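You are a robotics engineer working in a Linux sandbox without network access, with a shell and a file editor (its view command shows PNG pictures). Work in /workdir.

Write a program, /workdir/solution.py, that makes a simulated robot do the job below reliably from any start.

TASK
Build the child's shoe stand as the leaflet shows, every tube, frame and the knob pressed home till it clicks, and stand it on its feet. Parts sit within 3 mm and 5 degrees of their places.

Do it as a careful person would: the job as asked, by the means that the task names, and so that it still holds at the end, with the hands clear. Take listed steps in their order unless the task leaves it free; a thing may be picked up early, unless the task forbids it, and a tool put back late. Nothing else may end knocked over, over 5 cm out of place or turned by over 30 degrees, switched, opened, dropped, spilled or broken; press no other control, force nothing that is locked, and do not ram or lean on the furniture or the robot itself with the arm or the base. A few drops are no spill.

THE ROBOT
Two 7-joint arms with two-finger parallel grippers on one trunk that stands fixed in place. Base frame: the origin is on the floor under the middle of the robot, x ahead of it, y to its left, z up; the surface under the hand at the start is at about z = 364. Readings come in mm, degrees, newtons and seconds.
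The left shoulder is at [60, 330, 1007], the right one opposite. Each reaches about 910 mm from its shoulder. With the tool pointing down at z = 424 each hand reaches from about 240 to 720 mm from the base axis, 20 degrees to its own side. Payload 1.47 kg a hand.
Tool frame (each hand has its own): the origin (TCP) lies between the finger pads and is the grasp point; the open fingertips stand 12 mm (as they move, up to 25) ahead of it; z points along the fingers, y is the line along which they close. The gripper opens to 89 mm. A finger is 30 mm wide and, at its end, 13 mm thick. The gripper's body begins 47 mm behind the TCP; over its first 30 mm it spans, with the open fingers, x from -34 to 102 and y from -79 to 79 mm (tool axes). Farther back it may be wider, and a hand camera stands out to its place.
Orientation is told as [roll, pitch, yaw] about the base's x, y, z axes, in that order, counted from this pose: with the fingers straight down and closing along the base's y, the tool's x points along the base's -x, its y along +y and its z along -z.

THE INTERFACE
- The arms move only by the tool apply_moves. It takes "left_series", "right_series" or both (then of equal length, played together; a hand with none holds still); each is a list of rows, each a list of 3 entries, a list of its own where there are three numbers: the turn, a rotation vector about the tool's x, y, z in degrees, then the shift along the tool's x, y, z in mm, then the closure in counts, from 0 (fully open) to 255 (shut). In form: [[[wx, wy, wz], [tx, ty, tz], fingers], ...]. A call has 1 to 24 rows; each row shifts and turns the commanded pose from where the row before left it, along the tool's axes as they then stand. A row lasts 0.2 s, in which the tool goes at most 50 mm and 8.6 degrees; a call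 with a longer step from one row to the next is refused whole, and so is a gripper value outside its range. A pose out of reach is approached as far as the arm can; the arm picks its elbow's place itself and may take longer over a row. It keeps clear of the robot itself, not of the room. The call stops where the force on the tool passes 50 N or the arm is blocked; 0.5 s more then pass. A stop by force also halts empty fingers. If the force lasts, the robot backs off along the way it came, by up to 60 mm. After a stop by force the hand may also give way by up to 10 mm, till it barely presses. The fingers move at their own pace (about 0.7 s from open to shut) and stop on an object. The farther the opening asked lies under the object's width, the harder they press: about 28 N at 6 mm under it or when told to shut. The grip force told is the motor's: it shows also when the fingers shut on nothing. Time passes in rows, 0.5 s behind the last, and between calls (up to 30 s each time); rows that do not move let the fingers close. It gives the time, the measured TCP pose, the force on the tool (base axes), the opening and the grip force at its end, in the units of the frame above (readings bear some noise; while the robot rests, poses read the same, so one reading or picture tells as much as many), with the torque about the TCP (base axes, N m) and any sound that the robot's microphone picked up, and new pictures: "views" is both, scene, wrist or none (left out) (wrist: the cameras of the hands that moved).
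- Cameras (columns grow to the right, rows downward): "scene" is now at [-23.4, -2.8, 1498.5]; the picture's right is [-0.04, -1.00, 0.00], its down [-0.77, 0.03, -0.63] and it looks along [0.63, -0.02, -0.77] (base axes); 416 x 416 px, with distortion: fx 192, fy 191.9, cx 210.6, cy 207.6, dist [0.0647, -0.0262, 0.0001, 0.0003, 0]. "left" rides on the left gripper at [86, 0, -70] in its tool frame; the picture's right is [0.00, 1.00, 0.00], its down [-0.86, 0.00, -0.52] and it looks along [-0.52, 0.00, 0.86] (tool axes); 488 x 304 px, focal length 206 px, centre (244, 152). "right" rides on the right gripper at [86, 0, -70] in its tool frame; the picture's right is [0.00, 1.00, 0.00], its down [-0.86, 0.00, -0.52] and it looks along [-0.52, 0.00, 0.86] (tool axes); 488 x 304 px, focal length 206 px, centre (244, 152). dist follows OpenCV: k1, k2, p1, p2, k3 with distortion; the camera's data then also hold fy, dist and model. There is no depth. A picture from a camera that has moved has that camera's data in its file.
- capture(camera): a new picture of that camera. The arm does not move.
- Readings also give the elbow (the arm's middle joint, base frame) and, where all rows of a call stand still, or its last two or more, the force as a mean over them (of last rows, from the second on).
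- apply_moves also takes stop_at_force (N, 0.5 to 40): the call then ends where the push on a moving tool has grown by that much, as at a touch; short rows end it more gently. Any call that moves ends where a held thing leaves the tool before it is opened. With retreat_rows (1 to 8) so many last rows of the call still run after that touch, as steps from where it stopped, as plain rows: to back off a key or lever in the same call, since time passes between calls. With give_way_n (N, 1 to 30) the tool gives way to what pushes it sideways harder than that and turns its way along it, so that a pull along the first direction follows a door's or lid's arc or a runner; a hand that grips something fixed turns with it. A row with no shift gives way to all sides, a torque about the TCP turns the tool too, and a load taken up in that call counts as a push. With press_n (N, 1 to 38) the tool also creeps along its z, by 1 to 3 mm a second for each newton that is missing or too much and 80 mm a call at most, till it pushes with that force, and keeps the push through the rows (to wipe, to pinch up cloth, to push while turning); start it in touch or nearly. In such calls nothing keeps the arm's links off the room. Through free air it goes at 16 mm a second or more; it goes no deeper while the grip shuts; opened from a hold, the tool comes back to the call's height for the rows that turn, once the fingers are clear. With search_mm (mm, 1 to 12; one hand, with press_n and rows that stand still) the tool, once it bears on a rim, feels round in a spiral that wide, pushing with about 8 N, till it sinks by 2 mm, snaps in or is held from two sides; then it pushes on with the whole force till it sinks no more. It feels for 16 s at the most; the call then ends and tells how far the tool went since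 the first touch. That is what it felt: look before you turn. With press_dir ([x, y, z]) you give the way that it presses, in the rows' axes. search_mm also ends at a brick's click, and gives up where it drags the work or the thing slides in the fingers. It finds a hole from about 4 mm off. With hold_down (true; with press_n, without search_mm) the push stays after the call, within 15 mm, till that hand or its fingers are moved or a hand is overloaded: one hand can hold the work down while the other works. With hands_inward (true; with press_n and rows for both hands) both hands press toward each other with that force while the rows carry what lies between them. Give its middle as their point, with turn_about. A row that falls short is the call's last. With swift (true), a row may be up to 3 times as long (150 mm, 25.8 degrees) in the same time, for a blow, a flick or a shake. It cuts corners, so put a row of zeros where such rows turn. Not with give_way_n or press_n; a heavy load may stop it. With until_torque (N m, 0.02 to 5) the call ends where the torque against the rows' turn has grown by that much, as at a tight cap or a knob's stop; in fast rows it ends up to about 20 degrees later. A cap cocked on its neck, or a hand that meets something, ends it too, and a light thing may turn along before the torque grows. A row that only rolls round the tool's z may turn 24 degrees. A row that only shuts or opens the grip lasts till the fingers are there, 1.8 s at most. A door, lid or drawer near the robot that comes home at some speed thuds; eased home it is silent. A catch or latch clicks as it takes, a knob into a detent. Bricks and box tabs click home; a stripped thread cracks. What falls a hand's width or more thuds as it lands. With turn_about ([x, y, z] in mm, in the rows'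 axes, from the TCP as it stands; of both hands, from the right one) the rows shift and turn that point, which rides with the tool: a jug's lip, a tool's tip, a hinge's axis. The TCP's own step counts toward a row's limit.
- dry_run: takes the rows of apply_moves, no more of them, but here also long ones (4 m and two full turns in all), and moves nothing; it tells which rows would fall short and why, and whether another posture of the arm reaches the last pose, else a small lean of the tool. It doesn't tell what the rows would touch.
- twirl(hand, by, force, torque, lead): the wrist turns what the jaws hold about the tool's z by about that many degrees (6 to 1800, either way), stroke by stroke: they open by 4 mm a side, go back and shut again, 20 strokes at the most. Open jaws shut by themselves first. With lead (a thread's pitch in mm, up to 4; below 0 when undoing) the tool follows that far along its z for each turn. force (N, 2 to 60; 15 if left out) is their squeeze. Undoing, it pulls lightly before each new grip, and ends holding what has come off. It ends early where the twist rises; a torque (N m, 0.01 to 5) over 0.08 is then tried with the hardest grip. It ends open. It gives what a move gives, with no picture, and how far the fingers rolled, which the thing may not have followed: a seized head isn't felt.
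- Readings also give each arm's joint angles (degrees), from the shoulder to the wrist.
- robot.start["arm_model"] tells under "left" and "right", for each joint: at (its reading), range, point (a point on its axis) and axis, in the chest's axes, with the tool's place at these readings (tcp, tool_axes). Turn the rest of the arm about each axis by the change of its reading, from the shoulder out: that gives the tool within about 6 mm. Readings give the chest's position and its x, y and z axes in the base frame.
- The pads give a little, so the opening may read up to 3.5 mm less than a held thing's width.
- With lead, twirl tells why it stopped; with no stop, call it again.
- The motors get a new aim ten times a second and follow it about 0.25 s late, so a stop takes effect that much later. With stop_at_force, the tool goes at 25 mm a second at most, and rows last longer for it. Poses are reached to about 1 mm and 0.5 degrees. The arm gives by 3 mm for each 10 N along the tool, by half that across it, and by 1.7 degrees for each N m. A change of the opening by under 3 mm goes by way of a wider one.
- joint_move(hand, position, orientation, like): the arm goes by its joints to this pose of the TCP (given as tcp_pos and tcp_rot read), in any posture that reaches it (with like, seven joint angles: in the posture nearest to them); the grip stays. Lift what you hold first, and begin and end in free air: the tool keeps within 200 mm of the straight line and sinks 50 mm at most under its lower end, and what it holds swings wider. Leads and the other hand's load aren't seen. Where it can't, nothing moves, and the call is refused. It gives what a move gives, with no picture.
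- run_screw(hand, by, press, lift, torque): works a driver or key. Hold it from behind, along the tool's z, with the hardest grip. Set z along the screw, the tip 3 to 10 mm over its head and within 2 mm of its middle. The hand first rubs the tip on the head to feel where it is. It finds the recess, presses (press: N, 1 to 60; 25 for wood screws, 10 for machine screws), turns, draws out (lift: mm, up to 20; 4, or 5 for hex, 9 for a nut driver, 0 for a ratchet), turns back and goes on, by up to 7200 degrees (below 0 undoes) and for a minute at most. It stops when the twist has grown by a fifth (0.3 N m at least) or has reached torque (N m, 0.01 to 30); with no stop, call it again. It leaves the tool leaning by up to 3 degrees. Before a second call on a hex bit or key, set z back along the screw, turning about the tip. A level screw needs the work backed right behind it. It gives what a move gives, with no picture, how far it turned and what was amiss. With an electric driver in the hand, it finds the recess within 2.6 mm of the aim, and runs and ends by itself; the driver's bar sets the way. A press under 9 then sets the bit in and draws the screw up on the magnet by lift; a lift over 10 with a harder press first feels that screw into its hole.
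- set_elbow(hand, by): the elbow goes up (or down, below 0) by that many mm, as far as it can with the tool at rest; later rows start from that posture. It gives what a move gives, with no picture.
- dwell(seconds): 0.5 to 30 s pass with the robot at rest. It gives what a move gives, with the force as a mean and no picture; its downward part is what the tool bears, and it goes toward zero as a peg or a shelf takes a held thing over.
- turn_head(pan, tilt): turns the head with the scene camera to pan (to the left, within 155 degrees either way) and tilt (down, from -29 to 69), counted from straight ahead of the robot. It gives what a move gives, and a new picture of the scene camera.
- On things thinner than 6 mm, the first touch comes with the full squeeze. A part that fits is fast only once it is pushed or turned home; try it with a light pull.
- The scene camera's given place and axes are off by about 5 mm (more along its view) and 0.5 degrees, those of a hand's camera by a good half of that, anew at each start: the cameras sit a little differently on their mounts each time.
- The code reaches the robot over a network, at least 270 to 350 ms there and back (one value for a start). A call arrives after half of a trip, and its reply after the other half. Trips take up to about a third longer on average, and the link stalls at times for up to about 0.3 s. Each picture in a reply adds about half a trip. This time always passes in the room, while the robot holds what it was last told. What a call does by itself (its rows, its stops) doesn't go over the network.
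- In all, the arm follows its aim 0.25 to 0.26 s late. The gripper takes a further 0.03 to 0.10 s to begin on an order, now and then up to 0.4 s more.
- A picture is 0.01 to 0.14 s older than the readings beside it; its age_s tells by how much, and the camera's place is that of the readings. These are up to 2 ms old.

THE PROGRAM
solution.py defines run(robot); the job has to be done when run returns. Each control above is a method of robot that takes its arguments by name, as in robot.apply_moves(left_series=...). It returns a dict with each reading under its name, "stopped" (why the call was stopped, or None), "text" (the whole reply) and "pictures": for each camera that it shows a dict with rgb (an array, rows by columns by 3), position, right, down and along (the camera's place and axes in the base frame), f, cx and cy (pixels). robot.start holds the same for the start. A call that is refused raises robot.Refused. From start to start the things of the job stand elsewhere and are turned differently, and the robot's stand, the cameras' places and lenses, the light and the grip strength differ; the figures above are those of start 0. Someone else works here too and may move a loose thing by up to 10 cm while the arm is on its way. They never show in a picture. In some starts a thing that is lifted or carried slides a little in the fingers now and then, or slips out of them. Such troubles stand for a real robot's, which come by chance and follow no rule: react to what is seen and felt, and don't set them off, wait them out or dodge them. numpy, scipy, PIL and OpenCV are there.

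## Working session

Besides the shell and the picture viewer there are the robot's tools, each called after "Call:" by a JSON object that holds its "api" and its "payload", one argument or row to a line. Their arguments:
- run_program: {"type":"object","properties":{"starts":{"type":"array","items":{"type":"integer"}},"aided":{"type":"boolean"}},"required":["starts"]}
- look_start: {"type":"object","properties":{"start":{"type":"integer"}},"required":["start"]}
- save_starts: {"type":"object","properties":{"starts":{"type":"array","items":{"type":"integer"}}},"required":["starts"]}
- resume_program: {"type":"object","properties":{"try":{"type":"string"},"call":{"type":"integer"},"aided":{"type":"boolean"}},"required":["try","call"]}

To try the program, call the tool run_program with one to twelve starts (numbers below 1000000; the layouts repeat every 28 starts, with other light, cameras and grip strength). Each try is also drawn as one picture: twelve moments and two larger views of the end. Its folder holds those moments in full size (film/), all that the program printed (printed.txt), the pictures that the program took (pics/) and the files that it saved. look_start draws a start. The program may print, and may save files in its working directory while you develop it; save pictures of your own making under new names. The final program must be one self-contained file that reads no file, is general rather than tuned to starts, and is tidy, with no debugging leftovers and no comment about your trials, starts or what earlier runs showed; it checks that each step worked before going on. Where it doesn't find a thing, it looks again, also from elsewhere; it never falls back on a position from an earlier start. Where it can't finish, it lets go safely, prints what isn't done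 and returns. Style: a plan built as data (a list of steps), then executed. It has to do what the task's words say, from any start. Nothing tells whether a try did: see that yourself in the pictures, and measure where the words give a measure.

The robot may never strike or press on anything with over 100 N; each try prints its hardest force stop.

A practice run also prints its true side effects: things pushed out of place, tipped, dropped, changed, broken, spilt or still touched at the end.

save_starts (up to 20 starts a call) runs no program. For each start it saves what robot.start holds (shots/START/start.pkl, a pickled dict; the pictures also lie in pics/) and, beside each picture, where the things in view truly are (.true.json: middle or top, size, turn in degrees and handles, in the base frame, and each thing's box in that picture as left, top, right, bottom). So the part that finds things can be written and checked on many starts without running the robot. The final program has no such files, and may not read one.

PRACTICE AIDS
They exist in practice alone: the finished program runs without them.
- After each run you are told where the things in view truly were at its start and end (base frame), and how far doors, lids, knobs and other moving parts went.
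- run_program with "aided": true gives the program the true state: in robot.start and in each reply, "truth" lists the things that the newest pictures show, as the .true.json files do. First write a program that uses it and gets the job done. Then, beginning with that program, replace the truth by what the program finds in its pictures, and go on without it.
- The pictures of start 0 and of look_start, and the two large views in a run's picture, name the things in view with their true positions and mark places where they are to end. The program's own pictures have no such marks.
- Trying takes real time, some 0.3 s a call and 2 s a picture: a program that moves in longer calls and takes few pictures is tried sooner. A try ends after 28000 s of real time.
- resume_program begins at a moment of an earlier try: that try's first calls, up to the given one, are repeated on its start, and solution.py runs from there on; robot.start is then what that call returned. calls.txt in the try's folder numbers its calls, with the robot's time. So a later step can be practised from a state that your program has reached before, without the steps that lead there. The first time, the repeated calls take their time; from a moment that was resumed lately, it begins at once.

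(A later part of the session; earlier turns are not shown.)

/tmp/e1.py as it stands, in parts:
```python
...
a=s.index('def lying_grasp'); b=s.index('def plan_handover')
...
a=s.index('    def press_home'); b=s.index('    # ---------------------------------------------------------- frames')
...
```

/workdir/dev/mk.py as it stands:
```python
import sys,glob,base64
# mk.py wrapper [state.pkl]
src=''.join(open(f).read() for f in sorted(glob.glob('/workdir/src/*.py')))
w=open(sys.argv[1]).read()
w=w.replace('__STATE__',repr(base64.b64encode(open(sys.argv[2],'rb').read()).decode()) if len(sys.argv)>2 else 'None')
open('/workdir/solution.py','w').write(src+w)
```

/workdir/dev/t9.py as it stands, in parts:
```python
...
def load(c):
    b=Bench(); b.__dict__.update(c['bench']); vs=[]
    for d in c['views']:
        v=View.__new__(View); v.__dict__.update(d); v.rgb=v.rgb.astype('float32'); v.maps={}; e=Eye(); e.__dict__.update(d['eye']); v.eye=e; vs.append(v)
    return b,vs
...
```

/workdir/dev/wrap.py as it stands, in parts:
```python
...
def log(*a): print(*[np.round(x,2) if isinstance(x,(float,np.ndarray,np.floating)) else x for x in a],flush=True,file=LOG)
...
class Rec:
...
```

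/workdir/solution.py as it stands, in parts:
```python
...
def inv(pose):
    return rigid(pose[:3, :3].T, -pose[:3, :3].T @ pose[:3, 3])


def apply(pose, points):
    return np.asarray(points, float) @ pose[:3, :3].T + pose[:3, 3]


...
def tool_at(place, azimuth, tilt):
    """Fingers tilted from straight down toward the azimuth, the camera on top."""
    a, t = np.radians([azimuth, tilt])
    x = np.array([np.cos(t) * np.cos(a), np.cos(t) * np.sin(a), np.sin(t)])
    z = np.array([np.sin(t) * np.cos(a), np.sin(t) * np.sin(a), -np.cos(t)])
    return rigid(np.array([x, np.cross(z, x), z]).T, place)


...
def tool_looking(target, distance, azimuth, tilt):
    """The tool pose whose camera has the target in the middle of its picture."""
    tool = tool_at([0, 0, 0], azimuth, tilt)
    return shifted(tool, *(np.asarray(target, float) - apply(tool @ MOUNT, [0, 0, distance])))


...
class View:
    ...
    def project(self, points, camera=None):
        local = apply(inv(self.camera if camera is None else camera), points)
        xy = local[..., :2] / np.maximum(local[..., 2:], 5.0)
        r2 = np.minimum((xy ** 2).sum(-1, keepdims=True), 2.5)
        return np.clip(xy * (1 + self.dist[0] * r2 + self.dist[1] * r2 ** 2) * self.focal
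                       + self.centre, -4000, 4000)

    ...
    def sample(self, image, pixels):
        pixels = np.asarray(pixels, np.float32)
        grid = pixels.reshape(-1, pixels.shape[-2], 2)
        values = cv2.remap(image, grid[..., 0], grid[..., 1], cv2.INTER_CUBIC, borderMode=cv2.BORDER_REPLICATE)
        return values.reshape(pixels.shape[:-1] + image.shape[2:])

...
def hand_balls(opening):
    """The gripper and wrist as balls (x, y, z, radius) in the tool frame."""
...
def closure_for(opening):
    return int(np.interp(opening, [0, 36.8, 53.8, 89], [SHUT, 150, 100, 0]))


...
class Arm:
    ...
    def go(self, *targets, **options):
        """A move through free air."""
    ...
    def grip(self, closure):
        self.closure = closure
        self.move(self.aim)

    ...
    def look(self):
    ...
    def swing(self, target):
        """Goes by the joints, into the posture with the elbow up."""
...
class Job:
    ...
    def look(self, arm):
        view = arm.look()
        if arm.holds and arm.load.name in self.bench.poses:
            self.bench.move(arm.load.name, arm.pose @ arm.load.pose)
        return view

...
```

```bash
cd /workdir && cat > dev/bad.sh <<'EOF'
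for r in "$@"; do echo "--- $r"; grep -v "   see \|^calib\|^stock\|knobs\|slanted\|in hand\|snap'\|unwind\|review" $r/log.txt | sed 's/  */ /g' | cut -c1-${W:-120} | grep -v "find .* None\|recover" | uniq | awk '/^==/{if(bad)printf "%s", buf; buf=""; bad=0} {buf=buf $0 "\n"} /GAVE/{bad=1} END{if(bad)printf "%s", buf}'; done
EOF
W=130 bash dev/bad.sh runs/027_start1[0-3]
```

```text
--- runs/027_start10
== 11 press the other upper shelf tube into the white frame call 325 t 645.5 650
 took shelf 12.8 [ 1.1 -0.97 -1.29 0.06 0.1 0.3 ]
DROP shelf call 337 row 5 of 12
 # 337 ['heard: thud']
 # 338 ['heard: thud']
TROUBLE 338 a shelf tube slipped from the fingers
 took shelf 0.1 [-1.78 1. -0.01 -0.15 0.2 0.1 ]
 took shelf 0.0 [-0.67 -0.39 -0.45 0.06 0.1 0.09]
TROUBLE 459 a shelf tube was not found
GAVE UP a shelf tube was not found
== 12 press a handrail tube into the white frame call 461 t 885.3 876
 took handrail 18.1 [-2.11 -0.91 -0.38 0.39 -0.1 -0.2 ]
DROP handrail call 469 row 7 of 14
 # 469 ['heard: thud']
TROUBLE 470 a handrail tube slipped from the fingers
 took handrail 0.0 [-0.23 1.01 0.36 0.04 0.1 0.13]
 took handrail 0.1 [ 1.06 -0.05 -1.62 -0.1 0.3 0. ]
 find handrail [ 626.28 -178.96 742.5 ] [ 621.35 -92.54 773. -83.14 84.87 -179.52] 291 0.98
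 pickup right (30, 0, 0, 0) 34.0 at [ 614 -162 774] off [2 0 2] lean 89/90 at [ 613 -162 773] off [2 0 3] lean 89/90
TROUBLE 508 something was in the way of the right hand
 find handrail [ 612.95 -161.9 772.79] [621.57 -92.43 772.18 -85.67 77.55 177.71] 257 0.98
 pickup right (30, 0, 0, 0) 34.0 at [ 614 -162 773] off [2 0 3] lean 89/90 at [ 613 -162 773] off [2 0 3] lean 89/90
TROUBLE 526 something was in the way of the right hand
 find handrail [ 613.17 -162. 773.04] [621.51 -92.34 772.07 -87.98 74.15 175.57] 261 0.98
 pickup right (30, 0, 0, 0) 34.0 at [ 614 -162 773] off [ 2 -1 3] lean 89/90 at [ 614 -162 773] off [2 0 3] lean 89/90
TROUBLE 543 something was in the way of the right hand
 find handrail [ 613.65 -161.88 772.62] [621.53 -92.59 772.17 -83.63 79.92 179.71] 256 0.97
 pickup right (30, 0, 0, 0) 34.0 at [ 614 -162 774] off [2 0 2] lean 89/90 at [ 613 -162 773] off [2 0 3] lean 89/90
TROUBLE 560 something was in the way of the right hand
GAVE UP something was in the way of the right hand
end 562 1016
--- runs/027_start11
== 8 press a lower shelf tube into the white frame call 147 t 292.6 324
 took shelf 12.9 [ 0.09 -0.53 -0.28 0.06 0.2 -0.06]
DROP shelf call 157 row 4 of 15
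 # 157 ['heard: thud']
TROUBLE 158 a shelf tube slipped from the fingers
 took shelf 0.1 [ 1.48 0.72 -1.34 -0.17 0. 0.27]
 took shelf 0.0 [-0.91 -0.07 -0.3 0.33 0.3 -0.27]
 find shelf [718.68 -69.7 742.5 ] [680.61 -97.53 746.5 16.74 90. 0. ] 141 0.9
TROUBLE 193 a shelf tube lies where no hand can take it
 find shelf [ 747.65 -117.68 746.5 ] [680.03 -97.53 750.66 133.3 84.41 116.63] 175 0.8
TROUBLE 203 a shelf tube lies where no hand can take it
 find shelf [ 746.98 -117.4 745.97] [681.16 -97.87 750.29 132.06 84.11 115.36] 172 0.79
TROUBLE 213 a shelf tube lies where no hand can take it
 find shelf [ 748.1 -117.77 745.48] [681.2 -97.73 750.63 115.01 81.68 98. ] 181 0.82
TROUBLE 223 a shelf tube lies where no hand can take it
GAVE UP a shelf tube lies where no hand can take it
== 10 press an upper shelf tube into the white frame call 283 t 638.7 679
 took shelf 12.6 [-0.17 -0.46 -1.04 -0.15 0. 0.12]
DROP shelf call 292 row 6 of 13
 # 292 ['heard: thud']
TROUBLE 293 a shelf tube slipped from the fingers
 took shelf 0.3 [ 0.23 -0.35 0.4 -0.01 0. 0.02]
 took shelf 0.0 [-0. 1.28 0.39 0.25 0.3 0.11]
 find shelf [ 659.11 -116.43 742.5 ] [ 648.87 -90.6 775.11 -103.53 86.05 167.05] 253 0.9
 pickup right (46, 0, 0, 0) 29.0 at [ 650 -161 774] off [-1 0 -1] lean 89/90 at [ 649 -160 775] off [ 0 1 -2] lean 89/90
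TROUBLE 331 something was in the way of the right hand
 find shelf [ 649.13 -160.4 774.52] [ 649.11 -89.64 772.69 -78.97 85.53 -168.81] 261 0.93
 pickup right (46, 0, 0, 0) 29.0 at [ 649 -160 774] off [ 0 1 -1] lean 89/90 at [ 649 -160 775] off [ 0 1 -2] lean 89/90
TROUBLE 348 something was in the way of the right hand
 find shelf [ 649.19 -160.33 774.96] [ 649.14 -89.62 773.36 -70.36 86.69 -160.33] 255 0.92
 pickup right (46, 0, 0, 0) 29.0 at [ 649 -160 775] off [ 0 1 -2] lean 89/90 at [ 650 -160 775] off [ 0 0 -2] lean 89/90
TROUBLE 366 something was in the way of the right hand
 find shelf [ 649.84 -160.01 775.15] [649.37 -89.43 772.89 74.91 86.46 -15.04] 257 0.92
 pickup right (46, 0, 0, 0) 29.0 at [ 649 -159 774] off [ 1 1 -1] lean 89/90 at [ 649 -160 776] off [ 0 1 -3] lean 89/90
TROUBLE 382 something was in the way of the right hand
GAVE UP something was in the way of the right hand
--- runs/027_start12
== 8 press a lower shelf tube into the white frame call 210 t 426.5 493
 took shelf 12.8 [ 5.14 -0.26 -5.57 0.17 -0.3 -0.06]
DROP shelf call 223 row 4 of 16
 # 223 ['heard: thud']
TROUBLE 224 a shelf tube slipped from the fingers
 took shelf 0.2 [-2.83 0.05 -1.41 0.12 0. -0.02]
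 find shelf [836. 4. 740.] [698.89 -94.17 746.5 9.18 90. 0. ] 143 0.89
TROUBLE 265 a shelf tube lies where no hand can take it
 find shelf [ 768. -105.33 746.5 ] [699.76 -92.71 746.5 8.99 90. 0. ] 183 1.0
TROUBLE 275 a shelf tube lies where no hand can take it
 find shelf [ 768.9 -103.65 746.5 ] [699.66 -92.86 746.5 8.82 90. 0. ] 181 0.98
TROUBLE 285 a shelf tube lies where no hand can take it
 find shelf [ 768.84 -103.59 746.5 ] [699.54 -92.82 746.5 8.7 90. 0. ] 181 0.99
TROUBLE 295 a shelf tube lies where no hand can take it
GAVE UP a shelf tube lies where no hand can take it
== 10 press an upper shelf tube into the white frame call 409 t 849.8 919
 took shelf 12.6 [0.08 1.2 0.01 0.11 0.1 0.19]
DROP shelf call 422 row 8 of 15
 # 422 ['heard: thud, thud, thud']
TROUBLE 423 a shelf tube slipped from the fingers
 took shelf 0.2 [-1.17 2.01 0.19 -0.19 0.1 -0.03]
 took shelf 0.0 [ 0.78 0.25 -1.18 -0.15 0. 0.12]
 find shelf [ 665.46 -110.08 742.5 ] [700.1 -93.11 746.5 8.27 90. 0. ] 152 0.88
TROUBLE 455 a shelf tube lies where no hand can take it
 find shelf [ 769.37 -103.18 746.5 ] [699.66 -92.74 746.5 8.75 90. 0. ] 201 0.98
TROUBLE 465 a shelf tube lies where no hand can take it
 find shelf [ 768.85 -103.39 746.5 ] [699.13 -92.82 746.5 8.8 90. 0. ] 198 0.97
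TROUBLE 476 a shelf tube lies where no hand can take it
 find shelf [ 768.31 -103.53 746.5 ] [699.53 -93.04 746.5 8.62 90. 0. ] 200 0.98
TROUBLE 486 a shelf tube lies where no hand can take it
GAVE UP a shelf tube lies where no hand can take it
--- runs/027_start13
== 10 press an upper shelf tube into the white frame call 336 t 664.8 681
 took shelf 12.9 [-0.43 -1.16 -0.1 -0.05 -0.1 0.33]
DROP shelf call 349 row 8 of 15
TROUBLE 350 a shelf tube slipped from the fingers
 took shelf 0.0 [-0.22 0.88 0.16 0.25 -0.1 0.32]
 took shelf 0.0 [ 0.27 0.31 -0.47 0.01 0. -0.01]
TROUBLE 482 a shelf tube was not found
GAVE UP a shelf tube was not found
== 11 press the other upper shelf tube into the white frame call 484 t 930.9 912
 took shelf 12.7 [ 0.24 -1.46 -0.36 -0.03 0.1 -0.15]
DROP shelf call 498 row 0 of 7
 press 10 [-0.36 0.41 16.36] [-0.4 -0.2 1.6] 12.5 0
 press 10 [ 0.72 -0.41 12.89] [ 1.2 0.6 -0.7] 12.5 0
 # 507 STOP stopped in row 3 (right hand): it sank and bears again, or is held from two sides; the commanded pose is now the measu
 search [ 1.42 -6.71 -13.11] [-1.2 0.6 0.5] 0
TROUBLE 508 a shelf tube went past its place
 handover 13.3 12.5 [-1.39 3.66 0.85 -1.42 0.11 -0.74] [-5.4 -0.8 2.8] [38.4, 20.9, -41.4, 89.1, 88.1, 92.4, 14.2] [56.7, -5.7, -3
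 gauge -0.04 [ 0.3 -0.4 -0.7]
 press 10 [ 1.78 -0.07 11.66] [ 0.1 -0.4 -0.2] 12.7 0
 press 10 [-0.77 -0.85 11.89] [-0.5 -0.8 0.9] 12.7 0
 search [ 6.33 -0.15 10.39] [-1. 1. 7.1] 0
TROUBLE 537 a shelf tube did not click home
 handover 13.0 12.7 [-0.37 -1.7 0.18 0.28 0.12 -0.2 ] [-3.5 0.1 1.3] [131.9, -41.4, -99.7, 91.4, 36.0, 55.3, 31.1] [53.8, -4.7, -3
 gauge 16.45 [0.6 0.6 1.9]
 press 10 [ 0.89 0.26 -12.4 ] [-0.4 -0.1 1.9] 13.0 0
TROUBLE 565 a shelf tube went past its place
 handover 13.1 13.0 [-0.04 -0.43 -0. 0.26 -0.15 0.32] [ 0.2 1.1 -0.6] [130.7, -40.4, -101.0, 90.5, 37.0, 58.6, 30.3] [66.5, -7.9, 
 gauge 27.03 [0.5 0.3 0.7]
 press 10 [-0.74 0.91 10.54] [-1.2 -0.6 1. ] 12.9 0
 press 10 [-0.22 -0.99 5.09] [-0.2 -1.2 0.8] 12.9 0
 search [-3.32 -3.39 3.79] [2.1 2.5 8.3] 0
TROUBLE 593 a shelf tube did not click home
 handover 13.0 12.9 [-0.34 -1.42 -0.3 0.5 0.07 0.25] [-3.4 0.5 1.5] [129.1, -50.6, -92.7, 90.1, 22.4, 55.0, 38.0] [133.2, -104.5, 
 spotted white 239 0.89 [40.38 84.56 13.37]
 find white [691.33 -26.06 876. ] [ 691.55 -26.2 876. -0. -0. -172.15] 191 0.72
 gauge 26.33 [-0.5 -1.4 0.2]
 press 10 [ 1.09 -0.2 16.6 ] [ 0.5 -0.6 0.9] 13.0 0
 press 10 [ 0.04 0.42 16.83] [-1.4 1.2 1.9] 13.0 0
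 # 631 STOP stopped in row 3 (right hand): it sank and bears again, or is held from two sides; the commanded pose is now the measu
 search [-4.76 1.02 -8.97] [0.7 0.6 0.4] 0
TROUBLE 632 a shelf tube went past its place
GAVE UP a shelf tube went past its place
== 12 press a handrail tube into the white frame call 640 t 1275.3 1296
 took handrail 17.8 [-0.61 -0.37 0.7 0.02 0.1 0.16]
DROP handrail call 651 row 8 of 15
 # 651 ['heard: thud, thud']
TROUBLE 652 a handrail tube slipped from the fingers
 took handrail 0.3 [ 0.64 -1.01 -0.1 -0.14 0.1 0.08]
 took handrail 0.0 [ 1.37 1.33 -0.56 -0.15 0.2 0.12]
TROUBLE 779 a handrail tube was not found
GAVE UP a handrail tube was not found
end 780 1481
```

```bash
cd /workdir && cat dev/calls.py; python dev/calls.py 027_start10 503 508; python dev/calls.py 027_start11 326 331;  python dev/calls.py 027_start5 217 224; python dev/calls.py 027_start3 236 242
```

```text
import pickle,sys,numpy as np,glob
run,a,b=sys.argv[1],int(sys.argv[2]),int(sys.argv[3])
L=pickle.load(open(glob.glob(f'/workdir/runs/{run}/log.pkl')[0],'rb'))
for n,name,k,r in L:
    if a<=n<=b:
        h='left' if 'left_series' in k or k.get('hand',k.get('camera'))=='left' else 'right'
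        ex=[l[:230] for l in r['text'].split('\n') if ('short' in l or 'stopped' in l or 'heard' in l) and 'as much as was asked' not in l]
        if name=='capture':
            print(n,'capture',[(t['name'][:7],[round(x) for x in t['centre']],t.get('yaw')) for t in r.get('truth') or [] if any(w in t['name'] for w in sys.argv[4:])]); continue
        f=lambda v:None if v is None else [round(x) for x in v]
        print(n,name[:5],h[0],len(k.get(h+'_series',[])),k.get('stop_at_force',''),'*' if r.get('stopped') else '',f(r.get(h+'_tcp_pos')),f(r.get(h+'_tcp_rot')),'F',f(r.get(h+'_force')),r.get(h+'_opening'),'J',f(r.get(h+'_joint angles')),*ex)
503 dry_r r 3   None None F None None J None
504 apply r 18   [619, -124, 848] [0, 0, 84] F [0, -1, 0] 33.7 J [-13, 38, 41, 94, -29, 59, 134]
505 capture []
506 apply r 1   [617, -123, 848] [0, 0, 84] F [1, 0, 0] 33.7 J [-12, 38, 42, 94, -29, 59, 134]
507 apply r 13 4 * [616, -123, 808] [0, 0, 84] F [0, -1, 1] 33.7 J [-11, 41, 39, 96, -30, 54, 135]
508 apply r 2   [616, -124, 859] [0, 0, 84] F [-1, 0, 0] 33.7 J [-12, 36, 40, 94, -26, 60, 133]
326 dry_r r 3   None None F None None J None
327 apply r 18   [650, -135, 848] [0, 0, 91] F [0, 1, -1] 28.9 J [19, 36, -1, 86, 1, 58, 107]
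328 capture []
329 apply r 1   [650, -136, 849] [0, 0, 90] F [0, 0, 0] 28.9 J [19, 36, -1, 87, 1, 57, 108]
330 apply r 13 4 * [650, -136, 808] [0, 0, 90] F [1, -1, 0] 28.9 J [19, 39, -1, 88, 1, 52, 107]
331 apply r 2   [652, -137, 860] [0, 0, 90] F [-1, 0, 0] 28.9 J [19, 35, -2, 86, 1, 59, 107]
217 apply r 3   [762, -98, 1045] [0, 38, -162] F [-1, 0, 0] 12.9 J [150, -67, -86, 79, -90, 67, 37]
218 capture []
219 apply r 13   [468, -479, 1099] [0, 20, 160] F [1, -1, 0] 12.9 J [78, -71, -49, 119, -66, 100, 48]
220 dry_r r 4   None None F None None J None
221 apply r 24   [530, -92, 1154] [48, -4, -58] F [0, 0, 0] 12.9 J [125, -76, -51, 124, -92, 80, -47]
222 apply r 6   [544, 2, 1166] [73, -29, -49] F [0, 0, -1] 12.9 J [131, -76, -63, 128, -127, 59, -53]
223 apply l 13   [592, 221, 1173] [16, -11, 179] F [-1, 1, 0] 86.4 J [-3, 40, 18, 27, 8, 122, 17] left hand out of reach, approached as far as the arm can: row 8 (row 8: the arm is stretched; short by 23.0 mm and 3.0 degrees)
224 apply l 9   [469, 481, 1100] [0, 20, -160] F [0, 0, 0] 86.4 J [-28, -24, 6, 125, 3, 59, -3]
236 apply r 1   [578, -54, 1174] [-116, 53, 125] F [1, -2, 0] 12.8 J [57, -7, -41, 130, 134, 61, -112]
237 apply l 1   [610, 42, 1165] [73, -29, -158] F [0, 1, 0] 44.7 J [139, -10, -124, 104, 76, 56, 16]
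238 apply l 3   [594, 107, 1184] [73, -29, -158] F [1, 0, 0] 44.7 J [128, -2, -125, 107, 78, 70, 16]
239 apply l 13   [467, 482, 1102] [0, 20, -160] F [0, -1, 1] 44.7 J [117, 30, -147, 124, 22, 63, -18]
240 joint l 0   [468, 480, 1101] [0, 20, -160] F [0, 0, 1] 44.7 J [-23, -24, 2, 125, 2, 59, -2]
241 dry_r r 3   None None F None None J None
242 apply r 14  * [636, -47, 1001] [-20, 43, -163] F [-1, 2, -2] 0.0 J [63, 14, -39, 113, 66, 23, -52] heard: thud, thud, thud stopped in row 11 (right hand): the held thing left the tool; the commanded pose is now the measured one
```

```bash
cd /workdir && python - <<'EOF'
import pickle
for run,ns in (('027_start10',(507,)),('027_start11',(330,))):
    L=pickle.load(open(f'runs/{run}/log.pkl','rb'))
    for n,name,k,r in L:
        if n in ns: print(r['stopped'], r['right_ft_torque'], r['right_elbow'], r['right_force'])
EOF
cat dev/pics.py; python dev/pics.py 027_start10:505 027_start11:328
```

```text
stopped in row 11 (right hand): the force on the tool changed by as much as was asked; the commanded pose now lies on the row's line, as far along as the tool got [0.06, 0.03, -0.02] [282.2, -341.4, 1200.9] [0.3, -0.8, 0.7]
stopped in row 10 (right hand): the force on the tool changed by as much as was asked; the commanded pose now lies on the row's line, as far along as the tool got [0.02, 0.03, -0.03] [271.0, -255.0, 1202.2] [1.3, -0.6, 0.4]
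import pickle,sys,cv2,numpy as np
# pics.py run:n,n,n run:n ...
ims=[]
for a in sys.argv[1:]:
    run,ns=a.split(':'); L={n:(name,k,r) for n,name,k,r in pickle.load(open(f'/workdir/runs/{run}/log.pkl','rb'))}
    for n in map(int,ns.split(',')):
        while L[n][0]!='capture': n+=1
        im=cv2.cvtColor(np.asarray(L[n][2]['pictures'][L[n][1]['camera']]['rgb']),cv2.COLOR_RGB2BGR).copy()
        cv2.putText(im,f'{run[-5:]}:{n}',(4,14),0,0.5,(0,255,255),1); ims.append(im)
c=min(3,len(ims)); ims+=[ims[0]*0]*(-len(ims)%c)
cv2.imwrite('/tmp/a.png',np.vstack([np.hstack(ims[i:i+c]) for i in range(0,len(ims),c)]))
```

View /tmp/a.png

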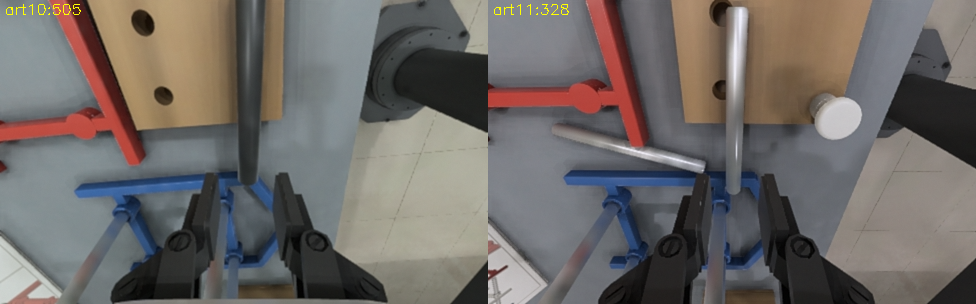

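```bash
cd /workdir && ls runs/027_start11/film; python - <<'EOF'
import cv2,glob
fs=sorted(glob.glob('runs/027_start11/film/*'))
print(cv2.imread(fs[0]).shape)
import numpy as np
ims=[cv2.imread(f) for f in fs[8:10]]
cv2.imwrite('/tmp/a.png',np.hstack(ims))
EOF
```

```text
00_0s.png
01_45s.png
02_71s.png
03_118s.png
04_152s.png
05_220s.png
06_276s.png
07_386s.png
08_515s.png
09_711s.png
10_833s.png
11_930s.png
(400, 640, 3)
```

View /tmp/a.png

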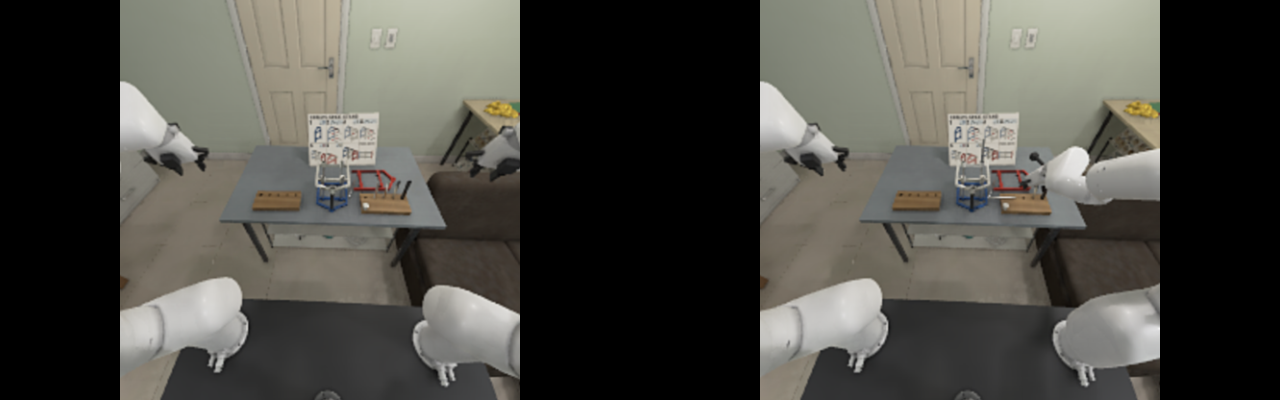

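```bash
cd /workdir && python dev/mk.py dev/wrap.py && cat >> solution.py <<'EOF'

def run(robot):
    job=Job(Rec(robot)); L,R=job.arms['left'],job.arms['right']
    L.swing(L.rest); R.swing(R.rest)
    ims=[]
    for yaw in (0,90):
        t=tool_at([560,120,1000],yaw,0); L.closure=closure_for(30); L.go(t)
        R.go(tool_looking([560,120,1120],380,90,85))
        v=R.look(); im=cv2.resize(cv2.cvtColor(v.rgb.astype(np.uint8),cv2.COLOR_RGB2BGR),None,fx=3,fy=3,interpolation=cv2.INTER_CUBIC)
        for b in hand_balls(30):
            c=apply(L.pose,b[:3]); p=v.project(c[None])[0]; d=apply(inv(v.camera),c)[2]
            cv2.circle(im,tuple(int(q) for q in (p+0.5)*3),int(3*206*b[3]/d),(0,255,0),1)
        ims.append(im[100:800,430:1030])
    cv2.imwrite('hand.png',np.hstack(ims))
EOF
```

```text
(no output)
```

Call:
{"api": "run_program", "payload": {
  "starts": [2],
  "aided": true
}}

```text
start 2: the program ran to its end; ended at 20 s after 8 calls; force stops 0; side effects: none; picture: runs/028_start2/film.png
truly, at the start (base frame, mm): blue side frame middle [695.0, -86.0, 750.0], turned -91.0 degrees; shelf tube middle [639.0, 90.0, 815.0], turned -85.0 degrees; shelf tube middle [635.0, 136.0, 815.0], turned -85.0 degrees; shelf tube middle [632.0, 183.0, 815.0], turned -85.0 degrees; shelf tube middle [628.0, 230.0, 815.0], turned -85.0 degrees; handrail tube middle [624.0, 277.0, 815.0], turned -85.0 degrees; white middle frame middle [848.0, 151.0, 755.0], turned -91.0 degrees; shelf tube middle [654.0, -268.0, 815.0], turned -85.0 degrees; shelf tube middle [658.0, -315.0, 815.0], turned -85.0 degrees; shelf tube middle [662.0, -362.0, 815.0], turned -85.0 degrees; shelf tube middle [665.0, -408.0, 815.0], turned -85.0 degrees; handrail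 tube middle [669.0, -455.0, 815.0], turned -85.0 degrees; red side frame middle [837.0, -329.0, 755.0], turned -91.0 degrees; hanging knob middle [617.0, -301.0, 782.0], turned 140.0 degrees; parts board middle [632.0, -364.0, 753.0], turned -85.0 degrees
truly, at the end (base frame, mm): blue side frame middle [695.0, -86.0, 750.0], turned -91.0 degrees; shelf tube middle [639.0, 90.0, 815.0], turned -85.0 degrees; shelf tube middle [635.0, 136.0, 815.0], turned -85.0 degrees; shelf tube middle [632.0, 183.0, 815.0], turned -85.0 degrees; shelf tube middle [628.0, 230.0, 815.0], turned -85.0 degrees; handrail tube middle [624.0, 277.0, 815.0], turned -85.0 degrees; white middle frame middle [848.0, 151.0, 755.0], turned -91.0 degrees; shelf tube middle [654.0, -268.0, 815.0], turned -85.0 degrees; shelf tube middle [658.0, -315.0, 815.0], turned -85.0 degrees; shelf tube middle [662.0, -362.0, 815.0], turned -85.0 degrees; shelf tube middle [665.0, -408.0, 815.0], turned -85.0 degrees; handrail tube middle [669.0, -455.0, 815.0], turned -85.0 degrees; red side frame middle [837.0, -329.0, 755.0], turned -91.0 degrees; hanging knob middle [617.0, -301.0, 782.0], turned 140.0 degrees; parts board middle [602.0, 181.0, 753.0], turned -85.0 degrees
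```

View /workdir/runs/028_start2/hand.png

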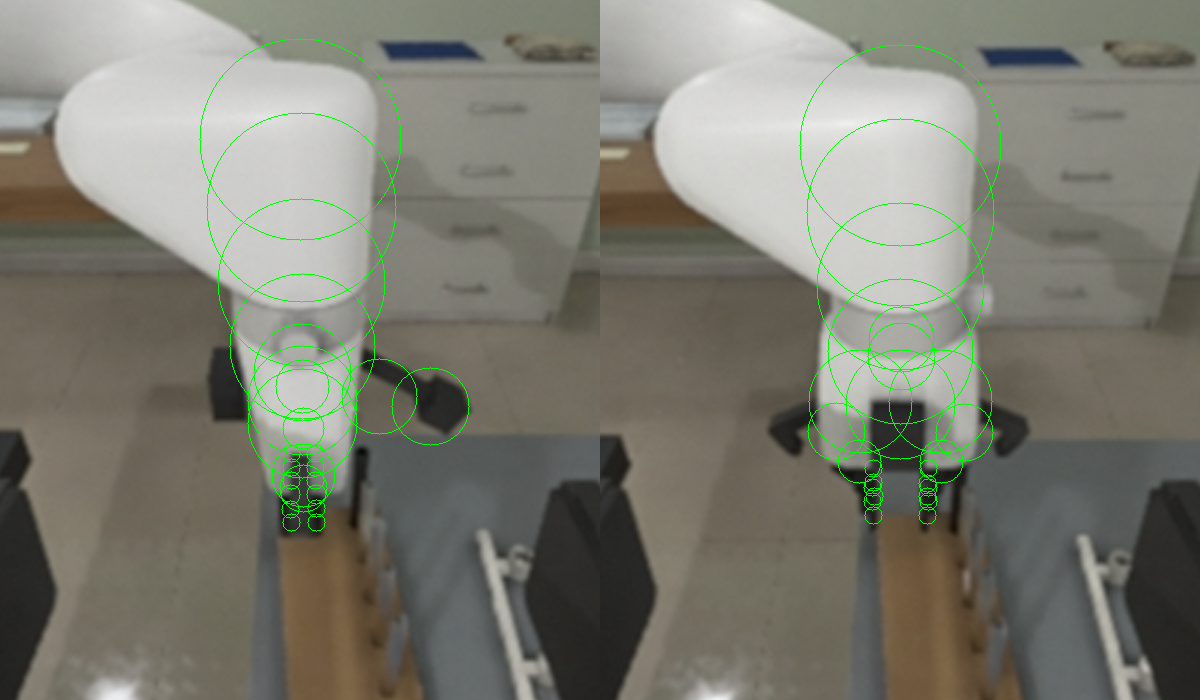

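```bash
cd /workdir && python dev/mk.py dev/wrap.py && cat >> solution.py <<'EOF'

def run(robot):
    job=Job(Rec(robot)); L,R=job.arms['left'],job.arms['right']
    L.swing(L.rest); R.swing(R.rest)
    ims=[]; out=[]
    for yaw,op in ((0,30),(90,30),(90,60),(90,12)):
        t=tool_at([560,160,1100],yaw,0); L.closure=closure_for(op); L.go(t); L.grip(L.closure)
        R.go(tool_looking([560,160,1150],300,90,121))
        v=R.look(); out.append((v,L.pose,op,yaw))
        u,w=np.meshgrid(np.arange(-110,110,0.4),np.arange(-170,40,0.4))
        P=np.stack([u,u*0,w] if yaw==0 else [u*0,u,w],-1)
        im=np.clip(v.sample(v.rgb,v.project(apply(L.pose,P))),0,255).astype(np.uint8)[...,::-1].copy()
        for g in range(-100,101,20): cv2.line(im,(int((g+110)/.4),0),(int((g+110)/.4),8),(0,255,255)); cv2.putText(im,str(g),(int((g+110)/.4)-12,20),0,0.35,(0,255,255))
        for g in range(-160,41,20): cv2.line(im,(0,int((g+170)/.4)),(8,int((g+170)/.4)),(0,255,255)); cv2.putText(im,str(g),(10,int((g+170)/.4)+4),0,0.35,(0,255,255))
        for b in hand_balls(op):
            cv2.circle(im,(int((b[0 if yaw==0 else 1]+110)/.4),int((b[2]+170)/.4)),int(b[3]/.4),(0,255,0),1)
        ims.append(im)
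    cv2.imwrite('hand.png',np.vstack([np.hstack(ims[:2]),np.hstack(ims[2:])]))
EOF
```

```text
(no output)
```

Call:
{"api": "run_program", "payload": {
  "starts": [2],
  "aided": true
}}

```text
start 2: the program ran to its end; ended at 32 s after 18 calls; force stops 0; side effects: none; picture: runs/029_start2/film.png
truly, at the start (base frame, mm): blue side frame middle [695.0, -86.0, 750.0], turned -91.0 degrees; shelf tube middle [639.0, 90.0, 815.0], turned -85.0 degrees; shelf tube middle [635.0, 136.0, 815.0], turned -85.0 degrees; shelf tube middle [632.0, 183.0, 815.0], turned -85.0 degrees; shelf tube middle [628.0, 230.0, 815.0], turned -85.0 degrees; handrail tube middle [624.0, 277.0, 815.0], turned -85.0 degrees; white middle frame middle [848.0, 151.0, 755.0], turned -91.0 degrees; shelf tube middle [654.0, -268.0, 815.0], turned -85.0 degrees; shelf tube middle [658.0, -315.0, 815.0], turned -85.0 degrees; shelf tube middle [662.0, -362.0, 815.0], turned -85.0 degrees; shelf tube middle [665.0, -408.0, 815.0], turned -85.0 degrees; handrail tube middle [669.0, -455.0, 815.0], turned -85.0 degrees; red side frame middle [837.0, -329.0, 755.0], turned -91.0 degrees; hanging knob middle [617.0, -301.0, 782.0], turned 140.0 degrees; parts board middle [632.0, -364.0, 753.0], turned -85.0 degrees
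truly, at the end (base frame, mm): blue side frame middle [695.0, -86.0, 750.0], turned -91.0 degrees; shelf tube middle [639.0, 90.0, 815.0], turned -85.0 degrees; shelf tube middle [635.0, 136.0, 815.0], turned -85.0 degrees; shelf tube middle [632.0, 183.0, 815.0], turned -85.0 degrees; shelf tube middle [628.0, 230.0, 815.0], turned -85.0 degrees; handrail tube middle [624.0, 277.0, 815.0], turned -85.0 degrees; white middle frame middle [848.0, 151.0, 755.0], turned -91.0 degrees; shelf tube middle [654.0, -268.0, 815.0], turned -85.0 degrees; handrail tube middle [669.0, -455.0, 815.0], turned -85.0 degrees; red side frame middle [837.0, -329.0, 755.0], turned -91.0 degrees; hanging knob middle [617.0, -301.0, 782.0], turned 140.0 degrees; parts board middle [602.0, 181.0, 753.0], turned -85.0 degrees
```

View /workdir/runs/029_start2/hand.png

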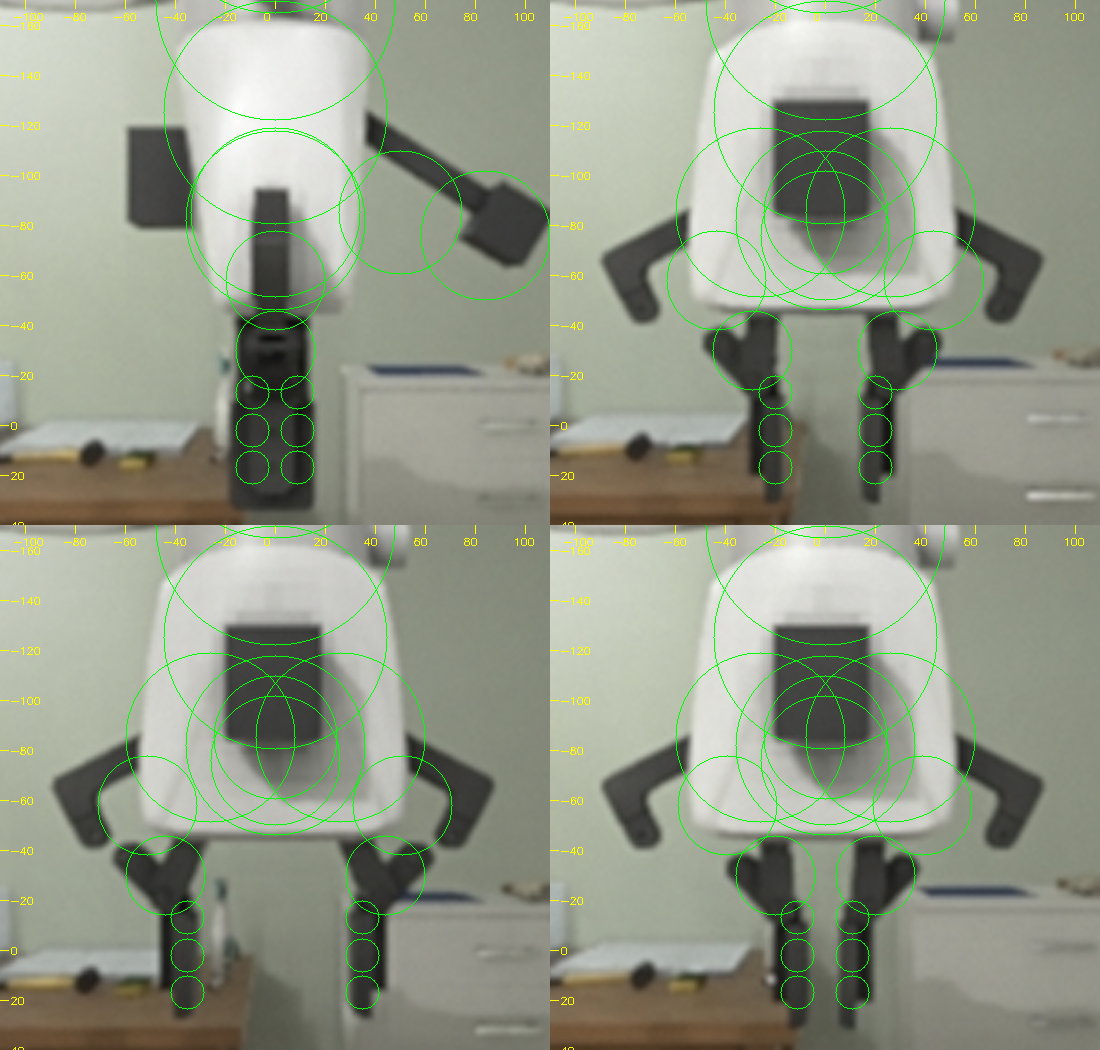

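```bash
cd /workdir && cat dev/lying.py; cat dev/plan_all.py | head -50; cat dev/hh.py
```

```text
import sys; sys.path.insert(0,'/workdir/dev')
from t9 import *
def uniq(T):
    out=[]
    for t in T:
        if not any(t['name']==u['name'] and norm(np.subtract(t['centre'],u['centre']))<3 for u in out): out.append(t)
    return out
def tube_pose(b,name,t):
    c=[flat(*t['centre'],t['yaw']+90+s)@rigid(turn([0,t['tilt'],0]))@flat(0,0,-70,0) for s in (0,180)]
    return max(c,key=lambda p:room([p],tube_balls(name),[*b.boxes([name]),b.table()]))
def lying_cases():
    for f in sorted(glob.glob('/workdir/runs/025*/out.pkl')):
        prev=[]
        for o in pickle.load(open(f,'rb')):
            b=Bench(); b.__dict__.update(o['bench']); T=[t for t in uniq(o['truth']) if o['name'] in t['name']]
            new=[t for t in T if t['tilt']>30 and t['centre'][2]>700 and all(norm(np.subtract(p['centre'],t['centre']))>8 for p in prev)]
            prev+=new
            for t in new:
                if o['name']!='knob': yield f[-12:-8]+':'+str(o['n0']),b,o['name'],tube_pose(b,o['name'],t)
if __name__=='__main__':
    for tag,b,name,p in lying_cases():
        t0=time.time(); r=plan_pickup(name,p,b.z,b.boxes([name]))
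        print(tag,name[:5],np.round(apply(p,[[0,0,0],[0,0,140]])).astype(int).tolist(),'%.0f'%room([p],tube_balls(name),[*b.boxes([name]),b.table()]),r and (r[0],r[2],r[3]), '' if r else 'w/o red: %s'%bool(plan_pickup(name,p,b.z,b.boxes([name,'red']))),'%.1fs'%(time.time()-t0))
import sys; sys.path.insert(0,'/workdir/dev')
from t2 import *
def bench_for(s):
    b=Bench(); b.poses=layout(s); mid=(b.poses['left'][1,3]+b.poses['right'][1,3])/2
    b.near=560 if s==17 else 510; b.far=b.near+440; b.sides=(mid-545,mid+545); b.leaflet=(mid-210,mid+240)
    b.stock['left'][-94.]='handrail'; b.stock['right'][94.]='handrail'
    return b
if __name__=='__main__':
  for s in (map(int,sys.argv[1:]) if sys.argv[1:] else range(28)):
    job=Job.__new__(Job); b=job.bench=bench_for(s); t0=time.time(); out=f'{s} '
    try:
        site=b.choose_site(); out+=str(xyw(site).round().astype(int))+' '
        for c,order in (('blue',(0,1,2,3,4)),('white',(1,0,3,2,4)),('red',())):
            goal=shifted(site,z=LEVEL[c]); (h,g,way),end=job.plan_frame(c,goal)
            out+=f"|{h[0]}({g[0,3]:.0f},{g[1,3]:.0f})t{180-lean_of(g):.0f} {'' if c!='red' else 'x%d'%min(w[0,3] for w in way)}{'' if end is goal else 'VIA'+str(xyw(end).round())} "
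            b.poses[c]=goal; b.built.append(c)
            for k in order:
                h,place,tool=job.choose_tube(c,k,[(bd,p) for bd in SIDE for p,t in b.stock[bd].items() if t==tube_for(k)],TUBE_OPENING); tilt=180-lean_of(tool); out+=h[0]+place[0][0]+str(round(tilt))+' '
                T=b.seat(*place)@tool; w=b.stock[place[0]].pop(place[1])
                G=shifted(b.seat(c,k),z=47); G=tool_at((G@tool)[:3,3],outward(h,G[:3,3]),tilt)
                find_way(h,shifted(T,z=50),G,np.vstack([hand_balls(13),carried(tube_balls(w),inv(tool))]),b.boxes())
                b.filled[c].add(k)
    except Trouble as e: out+=' TROUBLE '+str(e)
    print(out,round(time.time()-t0),flush=True)
from t9 import *
def clear(held,grasp,op):
    a=hand_balls(13); out=99
    for back in (0,30,60):
        b=carried(hand_balls(op),held@grasp@flat(0,0,-back,0))
        d=np.linalg.norm(a[:,None,:3]-b[None,:,:3],axis=2)-a[:,None,3]-b[None,:,3]; out=min(out,d.min())
    return round(out)
lying=SHAPES['shelf'].lying
for op in (60,85):
  for along,back,tilt in [(70,0,0),(70,0,15),(54,0,0),(54,0,15),(38,0,0),(38,0,15),(22,0,15),(6,0,0),(6,0,55),(6,0,65),(54,0,45),(70,180,0),(6,180,30),(6,180,45),(6,180,55),(22,180,45),(6,180,65),(38,180,30)]:
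    held=inv(lying_grasp(lying,0,along,back,tilt))@lying
    print(op,along,back,tilt,[clear(held,tool_at([0,0,126],90,t),op) for t in (25,35,45,55)])
for t0 in (25,35):
    held=inv(tool_at([0,0,126],0,t0))@rigid(turn([180,0,0]),[0,0,140-12])
    print('upright',t0,[clear(held,tool_at([0,0,126],90,t),85) for t in (25,35,45,55)])
    for g,tk in (('left','right'),('right','left')):
        offer,grasp=plan_handover(g,tk,held,25,np.array([590,0,1170])); T=offer@held@grasp
        print(np.round(offer[:3,3]),np.round(offer[:3,2],2),np.round(offer[:3,0],2),spare_reach(g,offer),'|',np.round(T[:3,3]),np.round(T[:3,2],2),np.round(T[:3,0],2),spare_reach(tk,T))
```

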